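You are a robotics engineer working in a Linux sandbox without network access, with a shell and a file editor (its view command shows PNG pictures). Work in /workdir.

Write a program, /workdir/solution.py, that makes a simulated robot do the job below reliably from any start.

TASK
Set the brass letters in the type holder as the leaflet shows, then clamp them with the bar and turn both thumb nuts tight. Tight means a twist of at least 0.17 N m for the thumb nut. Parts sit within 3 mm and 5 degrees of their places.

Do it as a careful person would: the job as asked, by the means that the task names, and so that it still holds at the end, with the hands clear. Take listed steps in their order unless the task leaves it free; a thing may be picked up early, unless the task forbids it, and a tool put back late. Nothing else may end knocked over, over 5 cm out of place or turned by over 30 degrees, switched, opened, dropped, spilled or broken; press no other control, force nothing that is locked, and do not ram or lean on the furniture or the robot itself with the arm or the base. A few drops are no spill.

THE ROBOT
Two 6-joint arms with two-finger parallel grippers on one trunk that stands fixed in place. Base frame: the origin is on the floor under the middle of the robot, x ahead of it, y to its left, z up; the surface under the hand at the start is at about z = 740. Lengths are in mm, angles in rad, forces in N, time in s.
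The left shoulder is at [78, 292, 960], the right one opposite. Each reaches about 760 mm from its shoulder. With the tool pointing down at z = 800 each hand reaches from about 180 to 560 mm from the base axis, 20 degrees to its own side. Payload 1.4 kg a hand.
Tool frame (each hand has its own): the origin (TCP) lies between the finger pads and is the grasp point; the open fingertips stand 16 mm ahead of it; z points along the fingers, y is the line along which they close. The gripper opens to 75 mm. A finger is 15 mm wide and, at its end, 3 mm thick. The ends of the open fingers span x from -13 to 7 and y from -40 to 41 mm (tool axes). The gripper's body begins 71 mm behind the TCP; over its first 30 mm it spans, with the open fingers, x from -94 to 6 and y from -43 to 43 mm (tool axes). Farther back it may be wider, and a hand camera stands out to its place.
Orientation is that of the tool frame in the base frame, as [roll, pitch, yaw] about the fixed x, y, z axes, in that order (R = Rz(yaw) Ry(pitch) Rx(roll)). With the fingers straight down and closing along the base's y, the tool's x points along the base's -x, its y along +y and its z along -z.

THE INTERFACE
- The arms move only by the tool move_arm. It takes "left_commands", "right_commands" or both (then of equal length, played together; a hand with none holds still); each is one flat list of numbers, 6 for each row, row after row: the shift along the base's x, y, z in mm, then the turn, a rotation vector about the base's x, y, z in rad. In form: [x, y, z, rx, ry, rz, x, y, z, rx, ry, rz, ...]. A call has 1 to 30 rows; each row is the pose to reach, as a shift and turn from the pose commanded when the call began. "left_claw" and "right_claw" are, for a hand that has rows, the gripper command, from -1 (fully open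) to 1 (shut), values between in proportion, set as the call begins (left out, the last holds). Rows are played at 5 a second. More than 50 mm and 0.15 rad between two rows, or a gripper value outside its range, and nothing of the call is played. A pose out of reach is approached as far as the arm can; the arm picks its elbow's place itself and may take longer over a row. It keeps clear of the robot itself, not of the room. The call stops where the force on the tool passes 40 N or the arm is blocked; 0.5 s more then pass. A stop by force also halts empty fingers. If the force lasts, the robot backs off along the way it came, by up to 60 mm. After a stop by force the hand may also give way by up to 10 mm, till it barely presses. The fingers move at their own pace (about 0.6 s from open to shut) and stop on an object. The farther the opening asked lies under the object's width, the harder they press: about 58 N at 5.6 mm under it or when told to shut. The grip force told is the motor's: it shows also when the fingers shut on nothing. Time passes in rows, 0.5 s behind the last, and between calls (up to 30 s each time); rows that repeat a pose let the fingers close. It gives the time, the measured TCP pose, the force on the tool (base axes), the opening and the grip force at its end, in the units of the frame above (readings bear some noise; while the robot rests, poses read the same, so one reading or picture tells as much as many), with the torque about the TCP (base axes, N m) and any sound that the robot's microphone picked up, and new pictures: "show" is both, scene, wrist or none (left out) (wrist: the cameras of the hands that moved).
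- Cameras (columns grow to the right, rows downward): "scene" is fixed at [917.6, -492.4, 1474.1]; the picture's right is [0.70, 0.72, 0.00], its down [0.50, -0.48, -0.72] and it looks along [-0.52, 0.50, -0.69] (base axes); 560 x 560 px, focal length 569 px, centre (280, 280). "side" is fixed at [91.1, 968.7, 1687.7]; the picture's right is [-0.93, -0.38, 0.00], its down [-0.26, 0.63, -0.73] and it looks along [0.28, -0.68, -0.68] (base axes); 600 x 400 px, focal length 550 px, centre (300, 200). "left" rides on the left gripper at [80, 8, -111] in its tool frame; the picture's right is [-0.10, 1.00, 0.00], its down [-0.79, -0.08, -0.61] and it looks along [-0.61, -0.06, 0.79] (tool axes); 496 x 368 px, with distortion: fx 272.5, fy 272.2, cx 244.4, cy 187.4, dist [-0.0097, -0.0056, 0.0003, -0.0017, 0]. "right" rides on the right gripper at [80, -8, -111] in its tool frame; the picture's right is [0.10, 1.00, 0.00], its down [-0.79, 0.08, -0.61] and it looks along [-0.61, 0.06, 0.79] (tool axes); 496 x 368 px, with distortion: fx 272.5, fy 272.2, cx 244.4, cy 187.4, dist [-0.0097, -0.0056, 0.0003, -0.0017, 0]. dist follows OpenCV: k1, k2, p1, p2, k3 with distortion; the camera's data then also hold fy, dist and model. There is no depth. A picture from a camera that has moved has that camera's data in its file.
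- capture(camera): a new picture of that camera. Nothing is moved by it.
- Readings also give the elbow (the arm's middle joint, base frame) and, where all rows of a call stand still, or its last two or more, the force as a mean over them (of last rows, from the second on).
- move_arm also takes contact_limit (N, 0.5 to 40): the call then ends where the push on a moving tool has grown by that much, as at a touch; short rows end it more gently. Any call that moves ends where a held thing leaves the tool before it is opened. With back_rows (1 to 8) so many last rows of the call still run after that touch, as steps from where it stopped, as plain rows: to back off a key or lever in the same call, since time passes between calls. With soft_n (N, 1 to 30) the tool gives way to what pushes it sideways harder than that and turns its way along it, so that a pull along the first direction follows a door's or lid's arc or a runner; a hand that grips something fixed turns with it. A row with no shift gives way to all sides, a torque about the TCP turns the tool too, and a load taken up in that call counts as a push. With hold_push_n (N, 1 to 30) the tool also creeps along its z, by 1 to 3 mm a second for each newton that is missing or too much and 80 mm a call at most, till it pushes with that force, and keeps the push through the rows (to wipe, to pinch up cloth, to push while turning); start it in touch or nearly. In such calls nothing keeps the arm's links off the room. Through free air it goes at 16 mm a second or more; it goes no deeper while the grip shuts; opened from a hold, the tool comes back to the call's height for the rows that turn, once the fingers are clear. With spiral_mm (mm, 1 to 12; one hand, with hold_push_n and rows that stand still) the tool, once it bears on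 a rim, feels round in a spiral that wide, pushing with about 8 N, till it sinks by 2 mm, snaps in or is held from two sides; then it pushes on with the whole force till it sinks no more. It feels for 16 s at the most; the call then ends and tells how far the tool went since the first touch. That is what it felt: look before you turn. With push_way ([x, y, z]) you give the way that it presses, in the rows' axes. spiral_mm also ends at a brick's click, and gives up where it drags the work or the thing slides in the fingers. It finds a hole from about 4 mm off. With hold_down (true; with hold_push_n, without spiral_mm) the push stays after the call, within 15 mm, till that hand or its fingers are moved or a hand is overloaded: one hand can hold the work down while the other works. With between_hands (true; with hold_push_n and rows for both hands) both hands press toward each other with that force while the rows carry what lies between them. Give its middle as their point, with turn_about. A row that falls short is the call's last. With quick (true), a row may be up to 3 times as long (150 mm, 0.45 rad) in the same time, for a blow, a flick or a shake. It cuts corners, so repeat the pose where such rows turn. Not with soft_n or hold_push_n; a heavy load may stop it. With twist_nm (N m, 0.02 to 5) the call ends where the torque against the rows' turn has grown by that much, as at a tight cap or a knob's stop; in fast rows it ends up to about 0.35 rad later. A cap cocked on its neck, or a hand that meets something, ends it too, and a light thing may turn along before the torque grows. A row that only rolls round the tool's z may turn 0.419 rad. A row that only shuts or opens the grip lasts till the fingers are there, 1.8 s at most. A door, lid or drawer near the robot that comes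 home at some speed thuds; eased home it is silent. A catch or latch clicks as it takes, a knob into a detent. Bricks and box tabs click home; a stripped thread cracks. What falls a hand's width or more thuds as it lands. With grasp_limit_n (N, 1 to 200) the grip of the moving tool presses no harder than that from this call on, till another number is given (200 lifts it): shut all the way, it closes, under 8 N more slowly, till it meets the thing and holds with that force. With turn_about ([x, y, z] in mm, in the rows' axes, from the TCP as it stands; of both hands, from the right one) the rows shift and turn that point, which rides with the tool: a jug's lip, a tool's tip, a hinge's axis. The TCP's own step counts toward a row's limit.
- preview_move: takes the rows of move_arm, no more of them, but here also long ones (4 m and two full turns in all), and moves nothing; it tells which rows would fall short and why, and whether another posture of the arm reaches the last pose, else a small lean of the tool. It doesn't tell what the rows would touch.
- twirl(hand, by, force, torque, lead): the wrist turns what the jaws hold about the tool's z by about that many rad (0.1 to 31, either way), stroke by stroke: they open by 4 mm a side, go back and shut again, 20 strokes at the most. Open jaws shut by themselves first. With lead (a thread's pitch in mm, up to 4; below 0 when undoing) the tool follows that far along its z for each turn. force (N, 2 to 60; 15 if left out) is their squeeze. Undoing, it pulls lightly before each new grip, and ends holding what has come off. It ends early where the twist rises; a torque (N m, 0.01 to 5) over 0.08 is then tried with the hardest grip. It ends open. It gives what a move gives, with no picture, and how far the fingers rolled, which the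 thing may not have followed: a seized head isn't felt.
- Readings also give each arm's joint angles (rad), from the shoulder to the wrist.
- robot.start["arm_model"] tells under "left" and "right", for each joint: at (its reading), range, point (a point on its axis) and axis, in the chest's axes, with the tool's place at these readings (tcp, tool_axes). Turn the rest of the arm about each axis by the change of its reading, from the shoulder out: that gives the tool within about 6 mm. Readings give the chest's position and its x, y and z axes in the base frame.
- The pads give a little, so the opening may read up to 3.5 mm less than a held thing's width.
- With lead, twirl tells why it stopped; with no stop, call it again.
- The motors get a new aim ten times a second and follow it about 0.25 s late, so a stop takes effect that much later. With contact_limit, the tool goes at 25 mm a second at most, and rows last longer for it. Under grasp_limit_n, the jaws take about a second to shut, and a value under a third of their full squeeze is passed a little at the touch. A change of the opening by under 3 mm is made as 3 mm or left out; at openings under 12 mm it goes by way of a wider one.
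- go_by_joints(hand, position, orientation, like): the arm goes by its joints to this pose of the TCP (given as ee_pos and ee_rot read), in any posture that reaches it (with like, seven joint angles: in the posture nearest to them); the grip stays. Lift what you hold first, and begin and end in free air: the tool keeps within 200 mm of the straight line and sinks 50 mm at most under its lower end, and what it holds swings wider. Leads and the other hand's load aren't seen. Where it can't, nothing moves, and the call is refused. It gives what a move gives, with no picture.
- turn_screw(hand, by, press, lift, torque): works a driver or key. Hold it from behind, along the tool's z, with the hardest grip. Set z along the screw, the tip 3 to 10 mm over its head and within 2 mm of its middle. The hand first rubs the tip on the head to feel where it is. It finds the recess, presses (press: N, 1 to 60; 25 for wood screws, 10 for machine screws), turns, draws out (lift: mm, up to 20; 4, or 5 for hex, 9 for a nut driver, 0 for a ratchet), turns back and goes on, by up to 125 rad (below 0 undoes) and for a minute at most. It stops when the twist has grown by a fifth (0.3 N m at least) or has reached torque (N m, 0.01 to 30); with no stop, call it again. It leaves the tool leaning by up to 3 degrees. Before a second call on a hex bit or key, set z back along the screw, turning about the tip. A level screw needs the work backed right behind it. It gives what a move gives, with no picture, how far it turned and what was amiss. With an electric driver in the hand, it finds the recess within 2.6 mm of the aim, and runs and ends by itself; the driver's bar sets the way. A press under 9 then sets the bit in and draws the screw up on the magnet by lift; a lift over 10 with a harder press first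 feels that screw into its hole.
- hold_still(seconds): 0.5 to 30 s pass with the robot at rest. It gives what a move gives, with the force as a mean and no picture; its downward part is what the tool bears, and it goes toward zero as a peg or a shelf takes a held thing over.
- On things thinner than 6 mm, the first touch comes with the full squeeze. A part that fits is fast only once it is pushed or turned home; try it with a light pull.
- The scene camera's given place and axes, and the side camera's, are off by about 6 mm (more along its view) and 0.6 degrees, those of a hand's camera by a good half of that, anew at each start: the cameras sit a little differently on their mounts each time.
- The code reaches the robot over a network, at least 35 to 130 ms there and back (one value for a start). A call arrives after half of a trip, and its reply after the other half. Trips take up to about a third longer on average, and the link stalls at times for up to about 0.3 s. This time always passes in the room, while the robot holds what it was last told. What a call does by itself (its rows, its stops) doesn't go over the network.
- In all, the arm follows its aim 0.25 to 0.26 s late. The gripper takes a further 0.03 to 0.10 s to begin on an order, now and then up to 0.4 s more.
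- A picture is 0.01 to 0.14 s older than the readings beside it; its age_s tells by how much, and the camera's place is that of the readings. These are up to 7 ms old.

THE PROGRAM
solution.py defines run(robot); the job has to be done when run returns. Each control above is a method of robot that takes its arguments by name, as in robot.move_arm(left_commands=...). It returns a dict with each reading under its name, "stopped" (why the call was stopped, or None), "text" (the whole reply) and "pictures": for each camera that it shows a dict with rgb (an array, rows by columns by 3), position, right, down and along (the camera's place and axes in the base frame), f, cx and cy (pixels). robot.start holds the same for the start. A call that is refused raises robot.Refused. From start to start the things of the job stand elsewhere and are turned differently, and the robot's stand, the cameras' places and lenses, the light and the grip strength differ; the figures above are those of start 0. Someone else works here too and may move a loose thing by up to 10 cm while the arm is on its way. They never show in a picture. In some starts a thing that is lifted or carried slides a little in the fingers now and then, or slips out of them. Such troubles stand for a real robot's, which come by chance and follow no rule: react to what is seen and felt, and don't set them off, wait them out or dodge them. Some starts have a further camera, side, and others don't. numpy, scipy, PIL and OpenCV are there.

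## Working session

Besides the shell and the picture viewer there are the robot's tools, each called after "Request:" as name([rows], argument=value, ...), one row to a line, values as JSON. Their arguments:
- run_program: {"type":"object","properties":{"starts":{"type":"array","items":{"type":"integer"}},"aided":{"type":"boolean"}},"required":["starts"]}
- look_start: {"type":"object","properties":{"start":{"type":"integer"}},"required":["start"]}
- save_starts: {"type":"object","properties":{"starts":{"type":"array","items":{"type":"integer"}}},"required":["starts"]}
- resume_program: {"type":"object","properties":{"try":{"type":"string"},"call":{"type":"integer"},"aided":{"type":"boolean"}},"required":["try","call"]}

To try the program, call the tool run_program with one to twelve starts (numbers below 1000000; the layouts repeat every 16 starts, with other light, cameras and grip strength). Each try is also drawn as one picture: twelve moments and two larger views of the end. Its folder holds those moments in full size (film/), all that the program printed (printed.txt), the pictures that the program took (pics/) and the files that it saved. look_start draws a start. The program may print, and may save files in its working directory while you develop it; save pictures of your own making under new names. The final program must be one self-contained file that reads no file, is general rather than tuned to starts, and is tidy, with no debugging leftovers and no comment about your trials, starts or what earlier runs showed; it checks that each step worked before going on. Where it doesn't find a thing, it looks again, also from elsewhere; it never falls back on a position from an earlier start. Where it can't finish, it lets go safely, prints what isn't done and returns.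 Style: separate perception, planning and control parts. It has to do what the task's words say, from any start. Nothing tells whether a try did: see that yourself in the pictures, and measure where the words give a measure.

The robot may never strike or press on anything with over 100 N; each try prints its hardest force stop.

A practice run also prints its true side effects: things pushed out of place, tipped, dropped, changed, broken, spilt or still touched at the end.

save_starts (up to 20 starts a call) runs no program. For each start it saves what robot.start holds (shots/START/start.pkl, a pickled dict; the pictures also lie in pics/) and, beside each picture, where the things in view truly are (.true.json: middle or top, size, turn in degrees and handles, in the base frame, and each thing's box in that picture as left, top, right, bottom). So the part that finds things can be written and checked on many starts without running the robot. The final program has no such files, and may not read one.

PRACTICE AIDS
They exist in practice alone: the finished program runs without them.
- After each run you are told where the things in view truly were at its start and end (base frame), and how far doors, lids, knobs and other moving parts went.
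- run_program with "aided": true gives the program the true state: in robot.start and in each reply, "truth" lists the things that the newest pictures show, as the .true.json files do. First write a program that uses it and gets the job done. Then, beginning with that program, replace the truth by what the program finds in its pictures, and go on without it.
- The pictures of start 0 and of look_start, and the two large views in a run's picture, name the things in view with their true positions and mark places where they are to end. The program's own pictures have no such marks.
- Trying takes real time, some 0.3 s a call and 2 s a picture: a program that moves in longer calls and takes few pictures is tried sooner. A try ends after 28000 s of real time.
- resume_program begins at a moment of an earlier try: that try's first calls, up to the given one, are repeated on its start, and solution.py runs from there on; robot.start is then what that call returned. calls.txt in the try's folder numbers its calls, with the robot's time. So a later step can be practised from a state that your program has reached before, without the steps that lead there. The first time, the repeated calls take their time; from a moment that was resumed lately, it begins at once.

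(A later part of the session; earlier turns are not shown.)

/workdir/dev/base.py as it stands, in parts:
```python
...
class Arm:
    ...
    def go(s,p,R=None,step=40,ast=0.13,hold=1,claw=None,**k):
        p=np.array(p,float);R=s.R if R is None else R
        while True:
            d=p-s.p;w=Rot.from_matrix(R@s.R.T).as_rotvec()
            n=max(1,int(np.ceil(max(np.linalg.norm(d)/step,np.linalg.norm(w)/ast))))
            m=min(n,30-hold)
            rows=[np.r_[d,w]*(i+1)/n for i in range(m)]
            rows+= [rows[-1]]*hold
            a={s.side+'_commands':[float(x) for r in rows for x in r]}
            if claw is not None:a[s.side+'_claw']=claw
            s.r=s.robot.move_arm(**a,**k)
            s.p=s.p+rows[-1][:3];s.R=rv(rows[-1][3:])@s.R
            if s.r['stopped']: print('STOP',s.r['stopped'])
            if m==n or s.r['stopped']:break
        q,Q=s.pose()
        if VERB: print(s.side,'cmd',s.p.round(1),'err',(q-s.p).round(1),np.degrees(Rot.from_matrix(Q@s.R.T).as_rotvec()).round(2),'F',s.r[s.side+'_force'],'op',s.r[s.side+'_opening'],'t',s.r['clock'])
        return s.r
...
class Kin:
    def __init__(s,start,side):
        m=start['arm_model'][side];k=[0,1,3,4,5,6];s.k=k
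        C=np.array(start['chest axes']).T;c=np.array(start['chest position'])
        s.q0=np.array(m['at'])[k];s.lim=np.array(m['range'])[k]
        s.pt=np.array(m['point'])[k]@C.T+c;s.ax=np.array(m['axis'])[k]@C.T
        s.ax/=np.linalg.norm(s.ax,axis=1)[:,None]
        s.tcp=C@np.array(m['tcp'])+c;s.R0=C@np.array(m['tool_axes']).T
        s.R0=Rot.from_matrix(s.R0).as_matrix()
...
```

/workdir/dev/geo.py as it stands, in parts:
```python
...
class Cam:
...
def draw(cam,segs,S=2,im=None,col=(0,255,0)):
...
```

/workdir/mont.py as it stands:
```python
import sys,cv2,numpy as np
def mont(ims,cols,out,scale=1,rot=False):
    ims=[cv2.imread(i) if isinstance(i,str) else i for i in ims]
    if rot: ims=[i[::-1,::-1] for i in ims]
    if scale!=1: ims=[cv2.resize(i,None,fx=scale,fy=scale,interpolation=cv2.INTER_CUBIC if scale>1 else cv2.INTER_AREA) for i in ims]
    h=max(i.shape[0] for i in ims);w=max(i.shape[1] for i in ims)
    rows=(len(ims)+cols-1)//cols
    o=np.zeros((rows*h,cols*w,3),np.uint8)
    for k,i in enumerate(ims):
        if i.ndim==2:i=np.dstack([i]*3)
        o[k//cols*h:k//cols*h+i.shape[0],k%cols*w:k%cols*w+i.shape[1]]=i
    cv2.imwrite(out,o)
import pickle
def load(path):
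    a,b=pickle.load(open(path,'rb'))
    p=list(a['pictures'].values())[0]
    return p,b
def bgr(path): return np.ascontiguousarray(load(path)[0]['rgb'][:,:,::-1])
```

```bash
cd /workdir; mkdir -p src; cat > src/10_base.py <<'E'
"""Sets the brass letters in the type holder, lays the clamp bar and tightens both thumb nuts.

Parts: geometry and knowledge of the kit, perception, planning, control, and the job itself.
Lengths are in mm, angles in rad, forces in N. Poses are 4 x 4 matrices in the base frame.
"""
from collections import Counter
from dataclasses import dataclass, field

import cv2
import numpy as np
from scipy.ndimage import map_coordinates
from scipy.spatial.transform import Rotation

# ======================================================================================
# Geometry
# ======================================================================================

DEG = np.pi / 180
X, Y, Z = np.eye(3)


def pose(at=(0, 0, 0), turn=(0, 0, 0)):
    """Pose (or a stack of poses) from a position and a rotation vector."""
    at, turn = np.broadcast_arrays(np.asarray(at, float), np.asarray(turn, float))
    out = np.zeros(at.shape[:-1] + (4, 4))
    out[..., :3, :3] = Rotation.from_rotvec(turn.reshape(-1, 3).copy()).as_matrix().reshape(at.shape + (3,))
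    out[..., :3, 3] = at
    out[..., 3, 3] = 1
    return out


def spin(axis, angle):
    return pose(turn=np.multiply.outer(angle, axis))


def inv(a):
    return np.linalg.inv(a)


def carry(a, points):
    """Points of a frame, given in the frame in which its pose is given."""
    points = np.asarray(points, float)
    moved = points @ np.swapaxes(a[..., :3, :3], -1, -2)
    return moved + (a[..., None, :3, 3] if points.ndim > 1 else a[..., :3, 3])


def nudge(a, step):
    """Shift a pose by step[:3] and turn it about its own origin by step[3:] (outer axes)."""
    step = np.asarray(step, float)
    out = pose(turn=step[..., 3:]) @ a
    out[..., :3, 3] = a[..., :3, 3] + step[..., :3]
    return out


def shifted(a, shift):
    return pose(shift) @ a


def gap(a, b):
    """The step that nudges pose b onto pose a."""
    turn = a[..., :3, :3] @ np.swapaxes(b[..., :3, :3], -1, -2)
    vector = Rotation.from_matrix(turn.reshape(-1, 3, 3)).as_rotvec().reshape(turn.shape[:-1])
    return np.concatenate([a[..., :3, 3] - b[..., :3, 3], vector], -1)


def norm(v):
    return np.linalg.norm(v, axis=-1)


def unit(v):
    return v / (norm(v)[..., None] + 1e-12)


def heading(v):
    return np.arctan2(v[..., 1], v[..., 0])


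def grid(*axes):
    return np.stack(np.meshgrid(*axes, indexing="ij"), -1).reshape(-1, len(axes)).astype(float)


def lever(offset):
    """Matrices that give the motion of points at these offsets for a step of their body."""
    offset = np.asarray(offset, float)
    turned = np.swapaxes(np.cross(np.eye(3), offset[..., None, :]), -1, -2)
    return np.concatenate([np.broadcast_to(np.eye(3), turned.shape), turned], -1)


def pointing_down(at, yaw=0.0, pitch=0.0):
    """A tool pose: fingers down, turned by yaw, then leaning away from the camera by pitch."""
    return pose(at) @ spin(Z, yaw) @ spin(Y, np.pi - np.asarray(pitch))


class Chain:
    """Kinematics of one arm: a turning base, three links in a plane and a two-axis wrist."""

    LINKS = np.array([[20.0, 0, 0], [0, 0, 264], [-60, 0, 245], [0, 0, 74]])
    TOOL = np.array([44.1, 0, 166.3])
    MASSES = np.array([0.7, 1.2, 0.95, 0.85, 0.4])  # kg at shoulder, elbow, wrist, its centre, tool

    def __init__(self, start, side):
        model = start["arm_model"][side]
        chest = np.array(start["chest position"], float)
        self.base = chest + [*model["point"][0][:2], model["point"][1][2]]
        self.limits = np.array(model["range"], float)[[0, 1, 3, 4, 5, 6]]
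        self.limits[0] = -2.2, 2.2
        self.limits[4] -= np.pi / 2

    def frames(self, q):
        """Tool pose, and a point on the axis and the axis of each joint."""
        q = np.asarray(q, float)
        frame = pose(self.base) @ spin(Z, q[..., 0])
        points, axes = [frame[..., :3, 3]], [frame[..., :3, 2]]
        for joint, (link, axis) in enumerate(zip([*self.LINKS, 0 * Z], [Y, Y, Y, X, Z]), 1):
            frame = frame @ pose(link, np.multiply.outer(q[..., joint], axis))
            points.append(frame[..., :3, 3])
            axes.append(frame[..., :3, :3] @ axis)
        return frame @ pose(self.TOOL), np.stack(points, -2), np.stack(axes, -2)

    def tool(self, q):
        return self.frames(q)[0]

    def mechanics(self, q):
        """Tool pose, Jacobian, and the torques (N m) that the arm's weight puts on its joints."""
        tool, points, axes = self.frames(q)
        reach = tool[..., None, :3, 3] - points
        jacobian = np.swapaxes(np.concatenate([np.cross(axes, reach), axes], -1), -1, -2)
        spots = np.concatenate([points[..., 1:5, :], carry(tool, [[-35, 0, -85]])], -2)
        arms = np.cross(axes[..., None, :], spots[..., None, :, :] - points[..., None, :])[..., 2]
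        borne = np.arange(5) >= np.array([0, 0, 1, 2, 3, 4])[:, None]
        return tool, jacobian, -0.00981 * (arms * borne) @ self.MASSES

    def joints(self, tool):
        """Joint angles for tool poses; NaN where the arm is too short."""
        wrist = carry(tool, -self.TOOL) - self.base
        q1 = heading(wrist)
        rest = (spin(Z, -q1) @ tool)[..., :3, :3]
        pitch = np.arctan2(rest[..., 0, 2], rest[..., 2, 2]) % (2 * np.pi)
        q5 = -np.arcsin(np.clip(rest[..., 1, 2], -1, 1))
        q6 = np.arctan2(rest[..., 1, 0], rest[..., 1, 1])
        links = self.LINKS[:, 2] + 1j * self.LINKS[:, 0]
        span = wrist[..., 2] + 1j * norm(wrist[..., :2]) - links[0] - links[3] * np.exp(1j * pitch)
        upper, fore = abs(links[1]), abs(links[2])
        cosine = (abs(span) ** 2 - upper ** 2 - fore ** 2) / (2 * upper * fore)
        bend = np.arccos(np.where(abs(cosine) < 1, cosine, np.nan))
        q2 = np.angle(span) - np.angle(upper + fore * np.exp(1j * bend))
        q3 = bend - np.angle(links[2])
        return np.stack([q1, q2, q3, pitch - q2 - q3, q5, q6], -1)

    def slack(self, q):
        """How far the joints are from their stops and the elbow from being stretched."""
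        room = np.minimum(q - self.limits[:, 0], self.limits[:, 1] - q).min(-1)
        return np.nan_to_num(room, nan=-1.0)


E
cat > t9.py <<'E'
import sys,pickle;sys.path.insert(0,'dev')
exec(open('src/10_base.py').read())
import geo
np.set_printoptions(precision=2,suppress=True,linewidth=190)
s,D=pickle.load(open('runs/007_start1/data.pkl','rb'))
for d in D[::12]:
    sd=d['side'];C=Chain(s,sd);T=pose(d['r'][sd+'_ee_pos'],Rotation.from_euler('xyz',d['r'][sd+'_ee_rot']).as_rotvec())
    q=C.joints(T);print(sd,q,np.array(d['r'][sd+'_joint angles'])[[0,1,3,4,5,6]],abs(gap(C.tool(q),T)).max().round(4),C.mechanics(q)[2],C.slack(q).round(2))
from mont import *
ims=[]
for side in('left','right'):
  for i in range(8):
    s=pickle.load(open(f'shots/{i}/start.pkl','rb'));c=geo.Cam(s['pictures'][side]);T=pose(s[side+'_ee_pos'],Rotation.from_euler('xyz',s[side+'_ee_rot']).as_rotvec())
    segs=[(carry(T,a),carry(T,b)) for g in(1,-1) for a,b in[([7,37.5*g,16],[7,40*g,16]),([7,37.5*g,16],[-7,37.5*g,16]),([7,40*g,16],[6,46*g,-10])]]
    im=geo.draw(c,segs,3);ims.append(np.hstack([im[390:570,440:540],im[390:570,910:1000]]))
    print(side,i,carry(inv(T),c.t))
mont(ims,8,'pics/m.png')
E
python t9.py
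```

```text
left [-0.84  0.87  1.18  1.12 -0.03  0.86] [ 0.84  0.87  1.18  1.12  1.6  -0.86] 0.0 [ 0.   11.96  5.23 -0.06  0.04  0.  ] 0.41
left [-0.56  0.26  2.12  0.35  0.43  0.77] [ 0.56  0.26  2.12  0.35  1.14 -0.77] 0.0 [ 0.    7.3   5.06  0.46 -0.1  -0.  ] 0.93
left [-0.29  0.28  1.91  0.83  0.08  0.64] [ 0.29  0.28  1.9   0.83  1.49 -0.64] 0.0 [ 0.    7.63  5.2   0.13 -0.01 -0.  ] 0.71
right [0.75 0.41 1.94 0.54 0.2  0.65] [0.75 0.41 1.94 0.54 1.77 0.64] 0.0 [ 0.    8.47  4.97  0.28 -0.04  0.  ] 0.99
right [ 0.59  0.41  1.82  0.75 -0.14 -0.76] [ 0.58  0.41  1.82  0.75  1.43 -0.76] 0.0 [0.   8.67 5.15 0.17 0.02 0.  ] 0.79
right [ 0.21 -0.07  2.57  0.28  0.21  0.49] [ 0.21 -0.07  2.57  0.28  1.78  0.49] 0.0 [ 0.    4.    4.6   0.4  -0.05  0.  ] 0.49
left 0 [  81.47    7.1  -111.54]
left 1 [  80.85    8.88 -111.49]
left 2 [  82.38    8.49 -111.33]
left 3 [  80.98    6.34 -111.38]
left 4 [  79.56    6.66 -111.66]
left 5 [  79.35    8.89 -111.42]
left 6 [  81.84    6.49 -111.4 ]
left 7 [  79.23    8.56 -111.19]
right 0 [  80.68   -7.43 -111.86]
right 1 [  79.95   -7.16 -111.78]
right 2 [  80.61   -7.27 -112.73]
right 3 [  81.16   -8.06 -111.88]
right 4 [  80.96   -8.57 -112.15]
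right 5 [  79.84   -8.1  -112.24]
right 6 [  80.86   -7.52 -112.48]
right 7 [  79.76   -7.87 -111.96]
```

View /workdir/pics/m.png

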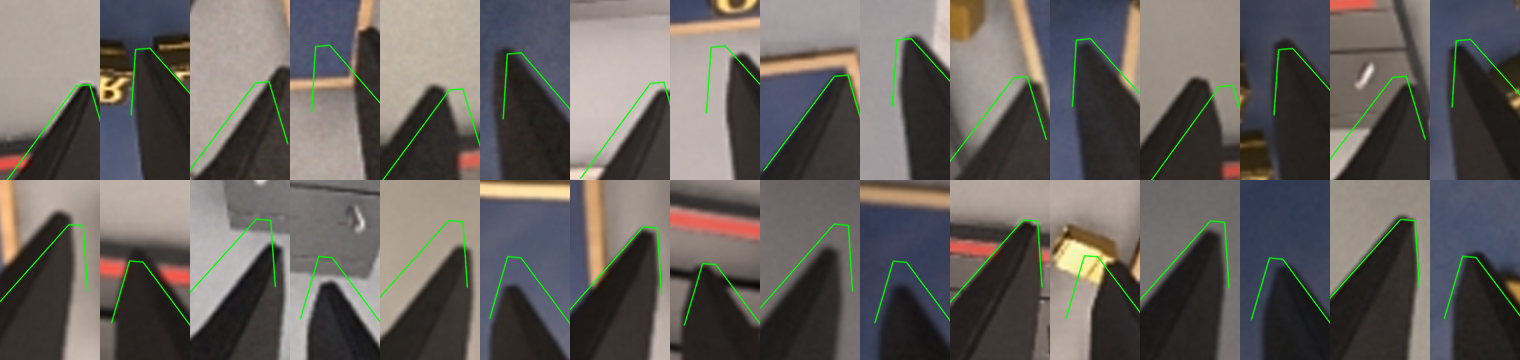

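```bash
cd /workdir; cat > src/20_kit.py <<'E'
# ======================================================================================
# What is known of the hand, the kit and the leaflet
# ======================================================================================

SIDES = ("left", "right")
OPEN = 75.0
TIP = 16.0  # the fingertips stand this far ahead of the TCP
TABLE, FELT = 740.0, 748.0

# The holder's frame lies under its middle; x points from the red stripe to the far slot.
HOLDER_HALF = (43.0, 135.0)
FLOOR, RAIL, SPINE, STUD_TOP = 6.0, 16.0, 17.0, 37.0
SLOT_INNER, SLOT_OUTER = 8.5, 32.3
STRIPE = (-40.7, -34.5, 125.5)
STUD_Y = 115.0
FELT_HALF, TRAY_BORDER = (139.0, 104.0), 6.0

# The leaflet: each word runs from -y to +y in its slot, glyph tops toward +x.
ROWS = (("ORRAVEL", 1, 70.2), ("ATELIER", -1, 63.8))  # word, side of the spine, half length

# Kinds of edges: the change of colour on going outward across them.
DARK, LIGHT, BLUE, RED, BRASS = range(5)
EDGE_COLOURS = np.array([[1 / 3, 1 / 3, 1 / 3], [-1 / 3, -1 / 3, -1 / 3], [0.5, 0, -0.5], [-0.5, 0.5, 0],
                         [-0.5, -0.5, 1]], np.float32)


@dataclass
class Outline:
    """Points on the edges of a body, each with the edge's direction, outward side and kind."""

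    points: np.ndarray
    along: np.ndarray
    outward: np.ndarray
    kind: np.ndarray

    @staticmethod
    def of(edges, spacing):
        rows = []
        for a, b, outward, kind in edges:
            a, b = np.array(a, float), np.array(b, float)
            count = max(1, int(norm(b - a) / spacing))
            for t in (np.arange(count) + 0.75) / (count + 0.5):
                rows.append([*(a + t * (b - a)), *unit(b - a), *outward, kind])
        rows = np.array(rows).reshape(-1, 10)
        return Outline(rows[:, :3], rows[:, 3:6], rows[:, 6:9], rows[:, 9].astype(int))

    def at(self, place):
        turn = place[:3, :3].T
        return Outline(carry(place, self.points), self.along @ turn, self.outward @ turn, self.kind)

    def __getitem__(self, keep):
        return Outline(self.points[keep], self.along[keep], self.outward[keep], self.kind[keep])


def rectangle(x0, x1, half_y, z, kind):
    return [((x0, -half_y, z), (x0, half_y, z), -X, kind), ((x1, -half_y, z), (x1, half_y, z), X, kind),
            ((x0, -half_y, z), (x1, -half_y, z), -Y, kind), ((x0, half_y, z), (x1, half_y, z), Y, kind)]


def holder_outline():
    edges = rectangle(*STRIPE, RAIL, RED)
    x, y = HOLDER_HALF
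    for _, s, half in ROWS:
        inner, outer = s * SLOT_INNER, s * SLOT_OUTER
        edges.append(((s * x, -y, RAIL), (s * x, y, RAIL), s * X, DARK))
        edges.append(((outer, -half, RAIL), (outer, half, RAIL), -s * X, LIGHT))
        edges.append(((inner, -half, SPINE), (inner, half, SPINE), s * X, LIGHT))
        for end in (1, -1):
            edges.append(((inner, end * y, RAIL), (s * x, end * y, RAIL), end * Y, DARK))
            edges.append(((inner, end * half, RAIL), (outer, end * half, RAIL), -end * Y, LIGHT))
    return Outline.of(edges, 4.0)


TRAY_OUTLINE = Outline.of(rectangle(-FELT_HALF[0], *FELT_HALF, FELT - TABLE, BLUE), 6.0)
FIXTURE_OUTLINES = (holder_outline(), TRAY_OUTLINE, TRAY_OUTLINE)  # holder, left tray, right tray


def finger_outline(opening):
    """The edges of both fingertips that the hand's own camera sees against the background."""
    edges = []
    for s in (1, -1):
        y = opening / 2
        edges += [((7, s * (y + FP[0]), 14.5), (7, s * (y + FP[1]), 0), s * Y, DARK),
                  ((FP[2], s * (y + FP[3]), 15.5), (FP[4], s * (y + FP[5]), 15.5), -s * Y, DARK),
                  ((FP[6], s * (y + 0.5), TIP), (FP[6], s * (y + 1.3), TIP), X, DARK),
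                  ((FP[6], s * (y + 0.9), TIP), (FP[6], s * (y + 1.7), TIP), X, DARK)]
    return Outline.of(edges, 1.0)
FP=[2.5,6,5,0,-7,0,7]


def hand_solids(opening):
    """Convex pieces that cover what the hand hides from its camera (tool frame)."""
    solids = [grid([-96, 8], [-45, 45], [-69, -101])]
    for s in (1, -1):
        y = opening / 2
        for levels in (((16, -7, 3), (-6, -22, 8)), ((-6, -22, 8), (-45, -58, 20)), ((-45, -58, 20), (-76, -96, 32))):
            solids.append(np.vstack([grid([7, x], [s * y, s * (y + thick)], [z]) for z, x, thick in levels]))
    return solids


E
cat > src/30_view.py <<'E'
# ======================================================================================
# Perception: pictures, edges, and where the hands and the fixtures truly are
# ======================================================================================


def camera_pose(picture):
    axes = np.array([picture["right"], picture["down"], picture["along"]]).T
    return pose(picture["position"], Rotation.from_matrix(axes).as_rotvec())


def is_blue(rgb):
    return (rgb[..., 2] > 1.22 * rgb[..., 0] + 4) & (rgb[..., 2] > rgb[..., 1])


def is_red(rgb):
    return rgb[..., 0] - rgb[..., 1] > 3 * abs(rgb[..., 1] - rgb[..., 2]) + 0.15 * rgb[..., 0] + 8


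def brassiness(rgb):
    """About 1 on brass, 0 on grey, felt and wood."""
    red, green, blue = np.moveaxis(rgb, -1, 0)
    yellow = (green - blue - 0.3 * np.maximum(red - green, 0)) / (np.minimum(green, 150) + 25)
    return np.clip((yellow - 0.10) / 0.14, 0, 1)


class View:
    """One picture of a hand's camera. `camera` and `tool` are set by the calibration."""

    def __init__(self, picture, side, opening):
        self.side, self.opening = side, opening
        self.focal = np.array([picture["f"], picture.get("fy", picture["f"])])
        self.centre = np.array([picture["cx"], picture["cy"]]) - 0.5
        self.dist = picture.get("dist", np.zeros(5))
        rgb = cv2.GaussianBlur(np.asarray(picture["rgb"], np.float32), (0, 0), 0.6)
        some = rgb[::4, ::4].reshape(-1, 3) + 1
        grey = some[(some.min(1) > 60) & (some.max(1) < np.minimum(1.35 * some.min(1), 250))]
        cast = np.median(grey / grey.mean(1, keepdims=True), 0) if len(grey) > 200 else np.ones(3)
        self.rgb = (rgb / cast).astype(np.float32)
        self.size = np.array(rgb.shape[1::-1])
        self.brass = brassiness(self.rgb)
        self.camera = self.tool = np.eye(4)
        self.hidden = np.zeros(rgb.shape[:2], np.uint8)

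    @property
    def eye(self):
        return self.camera[:3, 3]

    def _distort(self, flat):
        x, y = flat[..., 0], flat[..., 1]
        k1, k2, p1, p2 = self.dist[:4]
        r = x * x + y * y
        radial = 1 + k1 * r + k2 * r * r
        return np.stack([x * radial + 2 * p1 * x * y + p2 * (r + 2 * x * x),
                         y * radial + 2 * p2 * x * y + p1 * (r + 2 * y * y)], -1)

    def project(self, points):
        local = (points - self.eye) @ self.camera[:3, :3]
        flat = np.clip(local[..., :2] / np.maximum(local[..., 2:], 1e-3), -2, 2)
        return self._distort(flat) * self.focal + self.centre

    def slope(self, points):
        """How the pixels of points move with the points."""
        local = (points - self.eye) @ self.camera[:3, :3]
        depth = np.maximum(local[..., 2:], 1.0)
        axes = self.camera[:3, :3].T
        return (axes[:2] - (local[..., :2] / depth)[..., None] * axes[2]) * (self.focal / depth)[..., None]

    def on_level(self, pixels, z):
        """Where the rays through pixels meet a level plane."""
        seen = flat = (np.asarray(pixels, float) - self.centre) / self.focal
        for _ in range(2):
            flat = flat + seen - self._distort(flat)
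        rays = np.concatenate([flat, np.ones_like(flat[..., :1])], -1) @ self.camera[:3, :3].T
        return self.eye + rays * ((z - self.eye[2]) / np.minimum(rays[..., 2], -1e-3))[..., None]

    def sample(self, image, pixels):
        where = pixels.reshape(-1, 2).astype(np.float32)
        count = len(where)
        where = np.resize(where, (count // 512 + 1, 512, 2))
        values = cv2.remap(image, where, None, cv2.INTER_LINEAR, borderMode=cv2.BORDER_REPLICATE)
        return values.reshape(-1, *image.shape[2:])[:count].reshape(pixels.shape[:-1] + image.shape[2:])

    def shows(self, pixels, hidden=None):
        """Whether pixels lie in the picture and are not hidden."""
        inside = ((pixels > 2) & (pixels < self.size - 3)).all(-1)
        spot = np.clip(np.round(pixels).astype(int), 0, self.size - 1)
        return inside & ((self.hidden if hidden is None else hidden)[spot[..., 1], spot[..., 0]] == 0)

    def paint(self, solids, grow=0):
        """The pixels covered by convex solids, each given by its corners."""
        mask = np.zeros_like(self.hidden)
        for corners in solids:
            hull = cv2.convexHull((self.project(corners) * 8).astype(np.int32))
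            cv2.fillConvexPoly(mask, hull, 1, shift=3)
        return cv2.dilate(mask, np.ones((2 * grow + 1,) * 2, np.uint8)) if grow else mask

    def trace(self, outline, reach, hidden=None):
        """Search across each point of an outline for its edge: which were found, where, and the normals."""
        pixels, slope = self.project(outline.points), self.slope(outline.points)
        along = (slope @ outline.along[..., None])[..., 0]
        normal = unit(along[:, ::-1] * (1, -1))
        normal *= np.sign(np.einsum("ni,nij,nj->n", normal, slope, outline.outward))[:, None]
        steps = np.arange(-np.ceil(reach) - 2, np.ceil(reach) + 2.1, 0.5)
        spots = pixels[:, None] + steps[:, None] * normal[:, None]
        colours, kind = self.sample(self.rgb, spots), outline.kind[:, None]
        profile = np.einsum("nsc,nc->ns", colours, EDGE_COLOURS[outline.kind])
        rise = (profile[:, 2:] - profile[:, :-2])[:, 3:-3]
        inner, outer = colours[:, :-8], colours[:, 8:]
        fits = np.select([kind == BLUE, kind == RED, kind == BRASS],
                         [is_blue(inner) & ~is_blue(outer), is_red(colours[:, 1:-7]),
                          brassiness(inner) > brassiness(outer) + 0.3], True)
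        rows = np.arange(len(rise))
        best = np.argmax((rise * fits * (1 - 0.3 * (steps[4:-4] / reach) ** 2))[:, 1:-1], 1) + 1
        before, peak, after = rise[rows, best - 1], rise[rows, best], rise[rows, best + 1]
        offset = steps[4:-4][best] + 0.25 * (before - after) / np.minimum(before - 2 * peak + after, -1e-6)
        found = pixels + offset[:, None] * normal
        good = fits[rows, best] & (peak >= np.maximum(before, after)) & (peak > 3)
        return good & self.shows(pixels, hidden) & self.shows(found, hidden), found, normal

    def misfit(self, points, found, normal):
        """Distances (pixels) of points from their edges, and how these change with the points."""
        return ((self.project(points) - found) * normal).sum(-1), (normal[:, None] @ self.slope(points))[:, 0]


def trust(residual, scale):
    """Weights that shut out what fits badly."""
    return 1 / (1 + (residual / scale) ** 2) ** 2


def find_patch(views, is_colour, half, z, cell, near=None):
    """Best place for a coloured rectangle on a level plane: x, y, yaw, and the share of it seen."""
    xs, ys = np.arange(60, 860, cell), np.arange(-800, 800, cell)
    points = grid(xs, ys, [z]).reshape(len(xs), len(ys), 3)
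    votes, count = np.zeros((2, len(xs), len(ys)), np.float32)
    for view in views:
        pixels = view.project(points)
        seen = view.shows(pixels)
        votes += seen * np.where(is_colour(view.sample(view.rgb, pixels)), 1.0, -0.4)
        count += seen
    votes /= np.maximum(count, 1)
    if near is not None:
        votes[~near(points)] = 0
    span = np.arange(-(int(norm(half) / cell) + 6), int(norm(half) / cell) + 7) * cell
    best = (0, 0, 0, -1)
    for yaw in np.arange(-24, 25, 2) * DEG:
        local = abs(grid(span, span, [0]) @ spin(Z, yaw)[:3, :3])[:, :2].reshape(len(span), len(span), 2)
        inside, band = (local < half).all(-1), (local < np.add(half, 4 * cell)).all(-1)
        kernel = (inside / inside.sum() - 0.5 * (band & ~inside) / max(inside.sum(), (band & ~inside).sum()))
        score = cv2.filter2D(votes, -1, kernel.astype(np.float32), borderType=cv2.BORDER_CONSTANT)
        i, j = np.unravel_index(np.argmax(score), score.shape)
        best = max(best, (xs[i], ys[j], yaw, score[i, j]), key=lambda entry: entry[3])
    return np.array(best[:3]), best[3]


class Calibration:
    """Least-squares estimate of the arms' errors, the cameras' mounts and the fixtures' places.

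    Each arm has joint offsets, joint flex under load, backlash, a step of its base and a step of
    its camera. Each fixture (holder, left tray, right tray) has x, y and yaw.
    """

    SPREAD = np.r_[np.full(6, 2.5 * DEG), np.array([0.01, 0.1, 0.2, 0.5, 0.5, 0.5]) * DEG, np.full(6, 0.1 * DEG),
                   10, 10, 10, DEG, DEG, DEG, 3, 3, 3, np.full(3, 0.4 * DEG)]
    PART = {"left": slice(0, 30), "right": slice(30, 60)}
    EDGE_NOISE = 0.8  # pixels; neighbouring edge points err together, so more than one point's noise

    def __init__(self, chains, mounts):
        self.chains, self.mounts = chains, mounts
        self.x, self.expected = np.zeros(69), np.zeros(69)
        self.prior = np.diag(np.r_[self.SPREAD, self.SPREAD, np.tile([60, 60, 0.2], 3)] ** -2.0)
        self.cov = inv(self.prior)
        self.known = [False] * 3
        self.records = {side: [] for side in SIDES}

    def fixture(self, index, x=None):
        px, py, yaw = (self.x[60:] if x is None else x)[3 * index:3 * index + 3]
        return pose((px, py, TABLE), yaw * Z)

    def add_fixture(self, index, place):
        self.x[60 + 3 * index:63 + 3 * index] = self.expected[60 + 3 * index:63 + 3 * index] = place
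        self.known[index] = True

    def mount(self, side):
        return nudge(self.mounts[side], self.x[self.PART[side]][24:])

    def _stand(self, side):
        base = pose(self.chains[side].base)
        return nudge(base, self.x[self.PART[side]][18:24]) @ inv(base)

    def _error(self, side, q, lash):
        x, torque = self.x[self.PART[side]], self.chains[side].mechanics(q)[2]
        return x[:6] + x[6:12] * torque + x[12:18] * lash, torque

    def tool(self, side, q, lash=0.0):
        """The true tool pose at these joint readings."""
        return self._stand(side) @ self.chains[side].tool(q + self._error(side, q, lash)[0])

    def joints(self, side, tool):
        """The joint readings at which the tool truly has this pose (NaN if out of reach)."""
        q = self.chains[side].joints(inv(self._stand(side)) @ tool)
        rough = np.nan_to_num(q) - self.x[self.PART[side]][:6]
        return q - self._error(side, rough, 0.0)[0]

    def _predict(self, side, q, lash):
        """Camera poses, their derivatives by the arm's unknowns, and the scatter of single poses."""
        error, torque = self._error(side, q, lash)
        tool, jacobian, _ = self.chains[side].mechanics(q + error)
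        tool = self._stand(side) @ tool
        camera = tool @ self.mount(side)

        def relay(origin):
            turning = np.broadcast_to(np.eye(6)[3:], q.shape[:-1] + (3, 6))
            return np.concatenate([lever(camera[..., :3, 3] - origin), turning], -2)

        joints = relay(tool[..., :3, 3]) @ jacobian
        mount = np.zeros_like(joints)
        mount[..., :3, :3] = mount[..., 3:, 3:] = tool[..., :3, :3]
        basis = np.concatenate([joints, joints * torque[..., None, :], joints * lash[..., None, :],
                                relay(self.chains[side].base), mount], -1)
        scatter = joints @ np.swapaxes(joints, -1, -2) * (0.08 * DEG) ** 2
        return camera, basis, scatter + np.diag(np.repeat([0.3, 0.04 * DEG], 3) ** 2)

    def _place(self, view, camera):
        view.camera, view.tool = camera, camera @ inv(self.mount(view.side))

    def foresee(self, view, q, lash):
        """Give a view the camera pose that the readings alone suggest."""
        self._place(view, self._predict(view.side, q, lash)[0])
        vague = self.cov[self.PART[view.side], self.PART[view.side]][25, 25] > 1
        view.hidden = view.paint([carry(view.tool, s) for s in hand_solids(view.opening)], 9 if vague else 2)

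    def locate(self, view, q, lash, covers=(), hint=None):
        """Fit a view to the fixtures' edges and learn from it. Gives the number of edge points that fit.

        covers are solids that may hide edges; hint pairs points of the holder with their rough pixels.
        """
        self.foresee(view, q, lash)
        start, basis, scatter = self._predict(view.side, q, lash)
        link = np.zeros((15, 69))
        link[:6, self.PART[view.side]], link[6:, 60:] = basis, np.eye(9)
        cov = link @ self.cov @ link.T
        cov[:6, :6] += scatter
        prior, z = inv(cov), np.zeros(15)
        hidden = view.hidden | view.paint(covers, 3) | cv2.dilate((view.brass > 0.9).astype(np.uint8), None)

        def equations(index, local, found, normal):
            place = self.fixture(index, self.x[60:] + z[6:])
            points = carry(place, local)
            residual, slope = view.misfit(points, found, normal)
            rows = np.zeros((len(points), 15))
            rows[:, :6] = -np.einsum("ni,nij->nj", slope, lever(points - view.eye))
            moves = lever(points - place[:3, 3])[..., [0, 1, 5]]
            rows[:, 6 + 3 * index:9 + 3 * index] = np.einsum("ni,nij->nj", slope, moves)
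            return residual, rows

        def improve(matches, scale):
            for _ in range(3):
                residual, rows = map(np.concatenate, zip(*(equations(*match) for match in matches)))
                weight = trust(residual, scale) / max(self.EDGE_NOISE, scale) ** 2
                info, pull = rows.T @ (rows * weight[:, None]), rows.T @ (weight * residual)
                step = -np.linalg.solve(info + prior, pull + prior @ z)
                z[:] += step
                self._place(view, nudge(start, z[:6]))
            return residual, info, pull + info @ step

        if hint is not None:
            for axis in [np.eye(2)] * 2:
                matches = [(0, hint[0], hint[1], np.tile(normal, (len(hint[0]), 1))) for normal in axis]
                improve(matches * 3000, 100.0)
        reaches = (12, 7, 4, 2.5) if hint is not None or len(self.records[view.side]) < 12 else (6, 3, 2)
        for reach in reaches:
            matches = []
            for index in np.flatnonzero(self.known):
                local = FIXTURE_OUTLINES[index]
                outline = local.at(self.fixture(index, self.x[60:] + z[6:]))
                sight = unit(view.eye - outline.points)
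                facing = (sight * outline.outward).sum(1)
                clear = np.select([outline.kind == DARK, outline.kind == LIGHT], [facing < -0.03, facing > 0.2], True)
                keep = clear & (sight[:, 2] > 0.3) & ((outline.kind >= BLUE) | (reach < 7))
                good, found, normal = view.trace(outline[keep], reach, hidden)
                matches.append((index, local.points[keep][good], found[good], normal[good]))
            if sum(len(match[1]) for match in matches) < 15:
                self._place(view, start)
                return 0
            residual, info, pull = improve(matches, max(0.7, reach / 2.5))
        fitting = int((abs(residual) < 1).sum())
        if fitting < 0.6 * len(residual) or z @ prior @ z > 150:
            self._place(view, start)
            return 0
        values, vectors = np.linalg.eigh(info)
        strong = values > 1e-4
        root = (vectors * np.sqrt(values * strong)).T
        target = -(vectors.T @ pull) * strong / np.sqrt(np.maximum(values, 1e-4))
        soften = inv(np.linalg.cholesky(np.eye(15) + root[:, :6] @ scatter @ root[:, :6].T))
        self.records[view.side].append((q, lash, view.camera, self.x[60:] + z[6:], soften @ root, soften @ target))
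        self.solve()
        self._place(view, view.camera)
        return fitting

    def fit_fingers(self, view):
        """Learn from the fingertips in a view how the camera sits on the hand."""
        local, part = finger_outline(view.opening), self.PART[view.side]
        index = np.arange(part.start + 24, part.stop)
        prior, step, nothing = inv(self.cov[np.ix_(index, index)]), np.zeros(6), 0 * view.hidden
        for reach in (14, 8, 4, 2, 2):
            view.camera = nudge(self.mounts[view.side], self.x[index] + step)
            good, found, normal = view.trace(local, reach, nothing)
            residual, slope = view.misfit(local.points[good], found[good], normal[good])
            rows = -np.einsum("ni,nij->nj", slope, lever(local.points[good] - view.eye))
            weight = trust(residual, reach) / self.EDGE_NOISE ** 2
            info = rows.T @ (rows * weight[:, None])
            step = step - np.linalg.solve(info + prior, rows.T @ (weight * residual) + prior @ step)
        if (abs(residual) < 1).sum() < 0.7 * len(local.points):
            return False
        total = self.prior @ self.expected
        total[index] += (info + prior) @ step + info @ self.x[index]
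        self.prior[np.ix_(index, index)] += info
        self.expected = np.linalg.solve(self.prior, total)
        self.solve()
        return True

    def solve(self):
        for _ in range(2):
            info, pull = self.prior.copy(), self.prior @ (self.x - self.expected)
            for side, records in self.records.items():
                if not records:
                    continue
                q, lash, camera, fixtures, root, target = map(np.array, zip(*records))
                predicted, basis, _ = self._predict(side, q, lash)
                away = np.concatenate([gap(predicted, camera), self.x[60:] - fixtures], 1)
                residual = (root @ away[..., None])[..., 0] - target
                rows = np.zeros((len(q), 15, 69))
                rows[..., self.PART[side]], rows[..., 60:] = root[..., :6] @ basis, root[..., 6:]
                weight = np.ones(len(q)) if len(q) < 4 else 1 / (1 + (residual ** 2).sum(1) / 30)
                rows, residual = rows * weight[:, None, None] ** 0.5, residual * weight[:, None] ** 0.5
                rows = rows.reshape(-1, 69)
                info, pull = info + rows.T @ rows, pull + rows.T @ residual.ravel()
            self.cov = inv(info)
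            self.x = self.x - self.cov @ pull


E
cat > dev/lib.py <<'E'
import glob,pickle,sys,time
import numpy as np
np.set_printoptions(precision=2,suppress=True,linewidth=190)
for f in sorted(glob.glob('/workdir/src/[1-8]*.py')): exec(compile(open(f).read(),f,'exec'))
sys.path.insert(0,'/workdir')
from mont import mont
def reading(r,side): return pose(r[side+'_ee_pos'],Rotation.from_euler('xyz',r[side+'_ee_rot']).as_rotvec())
def canvas(v,S=2): return cv2.resize(np.clip(v.rgb[:,:,::-1],0,255).astype(np.uint8),None,fx=S,fy=S,interpolation=cv2.INTER_CUBIC)
def dots(im,px,S=2,col=(0,255,0)):
    for p in np.round((px+.5)*S-.5).astype(int):
        if 0<=p[0]<im.shape[1] and 0<=p[1]<im.shape[0]: im[p[1],p[0]]=col
    return im
def edgeof(im,mask,S=2,col=(255,0,255)):
    m=cv2.resize(mask.astype(np.uint8),None,fx=S,fy=S,interpolation=cv2.INTER_NEAREST);im[cv2.dilate(m,None)!=m]=col;return im
E
cat > t10.py <<'E'
exec(open('dev/lib.py').read())
from mont import load
from scipy.optimize import least_squares
# fit finger edge parameters
V=[]
for side in SIDES:
    for i in range(16):
        s=pickle.load(open(f'shots/{i}/start.pkl','rb'));v=View(s['pictures'][side],side,75.);V.append([v,inv(reading(s,side))@camera_pose(s['pictures'][side]),len(V)])
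s=pickle.load(open(f'shots/4/start.pkl','rb'))
for k,side in enumerate(SIDES):
    for i in range(5):
        p,r=load(f'runs/010_start4/{side[0].upper()}{i}.pkl');V.append([View(p,side,r[side+'_opening']),V[4+16*k][1],4+16*k])
x=np.zeros((32,6));SD=np.r_[3,3,3,[.4*DEG]*3];F0=np.array(FP,float)
for reach in(14,10,6,3,2,2):
    M=[]
    for v,m,k in V:
        v.camera=nudge(m,x[k]);M.append(v.trace(finger_outline(v.opening),reach))
    def res(y):
        FP[:]=y[:7];xx=y[7:].reshape(32,6);o=[]
        cache={}
        for (v,m,k),(g,f,n) in zip(V,M):
            if v.opening not in cache:cache[v.opening]=finger_outline(v.opening).points
            P=cache[v.opening]
            if len(P)!=len(g):P=np.resize(P,(len(g),3))
            v.camera=nudge(m,xx[k]);r=v.misfit(P[g],f[g],n[g])[0];o.append(r/(1+(r/(reach/2))**2)**.25/.6)
        return np.concatenate(o+[(xx/SD).ravel(),(y[:7]-F0)/np.array([2,2,.001,.5,.001,1,.7])])
    r=least_squares(res,np.r_[FP,x.ravel()],max_nfev=4,x_scale='jac');res(r.x);x=r.x[7:].reshape(32,6)
    print(reach,np.array(FP),x.mean(0),x.std(0),np.median(abs(r.fun))*.6)
ims=[]
for v,m,k in V[:4]+V[-5:-1]:
    v.camera=nudge(m,x[k]);im=canvas(v,4);dots(im,v.project(finger_outline(v.opening).points),4);edgeof(im,v.paint(hand_solids(v.opening)),4);ims.append(im[520:760,560:1360] if len(ims)<6 else cv2.resize(im,None,fx=.25,fy=.25,interpolation=cv2.INTER_AREA)[128:])
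mont(ims,2,'pics/m.png')
E
time python t10.py
```

```text
14 [ 2.88  5.48  5.    0.75 -7.    0.76  5.16] [ 1.14  0.23 -1.67  0.   -0.   -0.  ] [2.86 2.86 4.88 0.03 0.01 0.02] 0.5184226464262621
10 [ 2.56  5.05  5.    0.62 -7.    0.93  4.94] [ 0.66 -0.31 -1.85  0.   -0.   -0.  ] [2.79 2.43 4.92 0.02 0.01 0.02] 0.23717092945269583
6 [ 2.5   5.21  5.    0.51 -7.    0.65  5.42] [ 0.52 -0.13 -1.1   0.   -0.   -0.  ] [3.01 2.25 4.84 0.01 0.   0.02] 0.16296615502234996
3 [ 2.48  5.14  5.    0.34 -7.    0.49  5.55] [ 0.46 -0.13 -0.65  0.    0.   -0.  ] [3.07 2.17 4.73 0.01 0.   0.01] 0.11922839843521862
2 [ 2.53  5.16  5.    0.25 -7.    0.41  5.7 ] [ 0.51 -0.19 -0.34  0.    0.   -0.  ] [3.28 2.13 4.7  0.   0.   0.  ] 0.10141442948346711
2 [ 2.55  5.17  5.    0.23 -7.    0.4   5.76] [ 0.53 -0.18 -0.27  0.    0.   -0.  ] [3.33 2.13 4.71 0.   0.   0.  ] 0.10140260905815725
real	0m42.428s
user	0m45.202s
sys	0m0.441s
```

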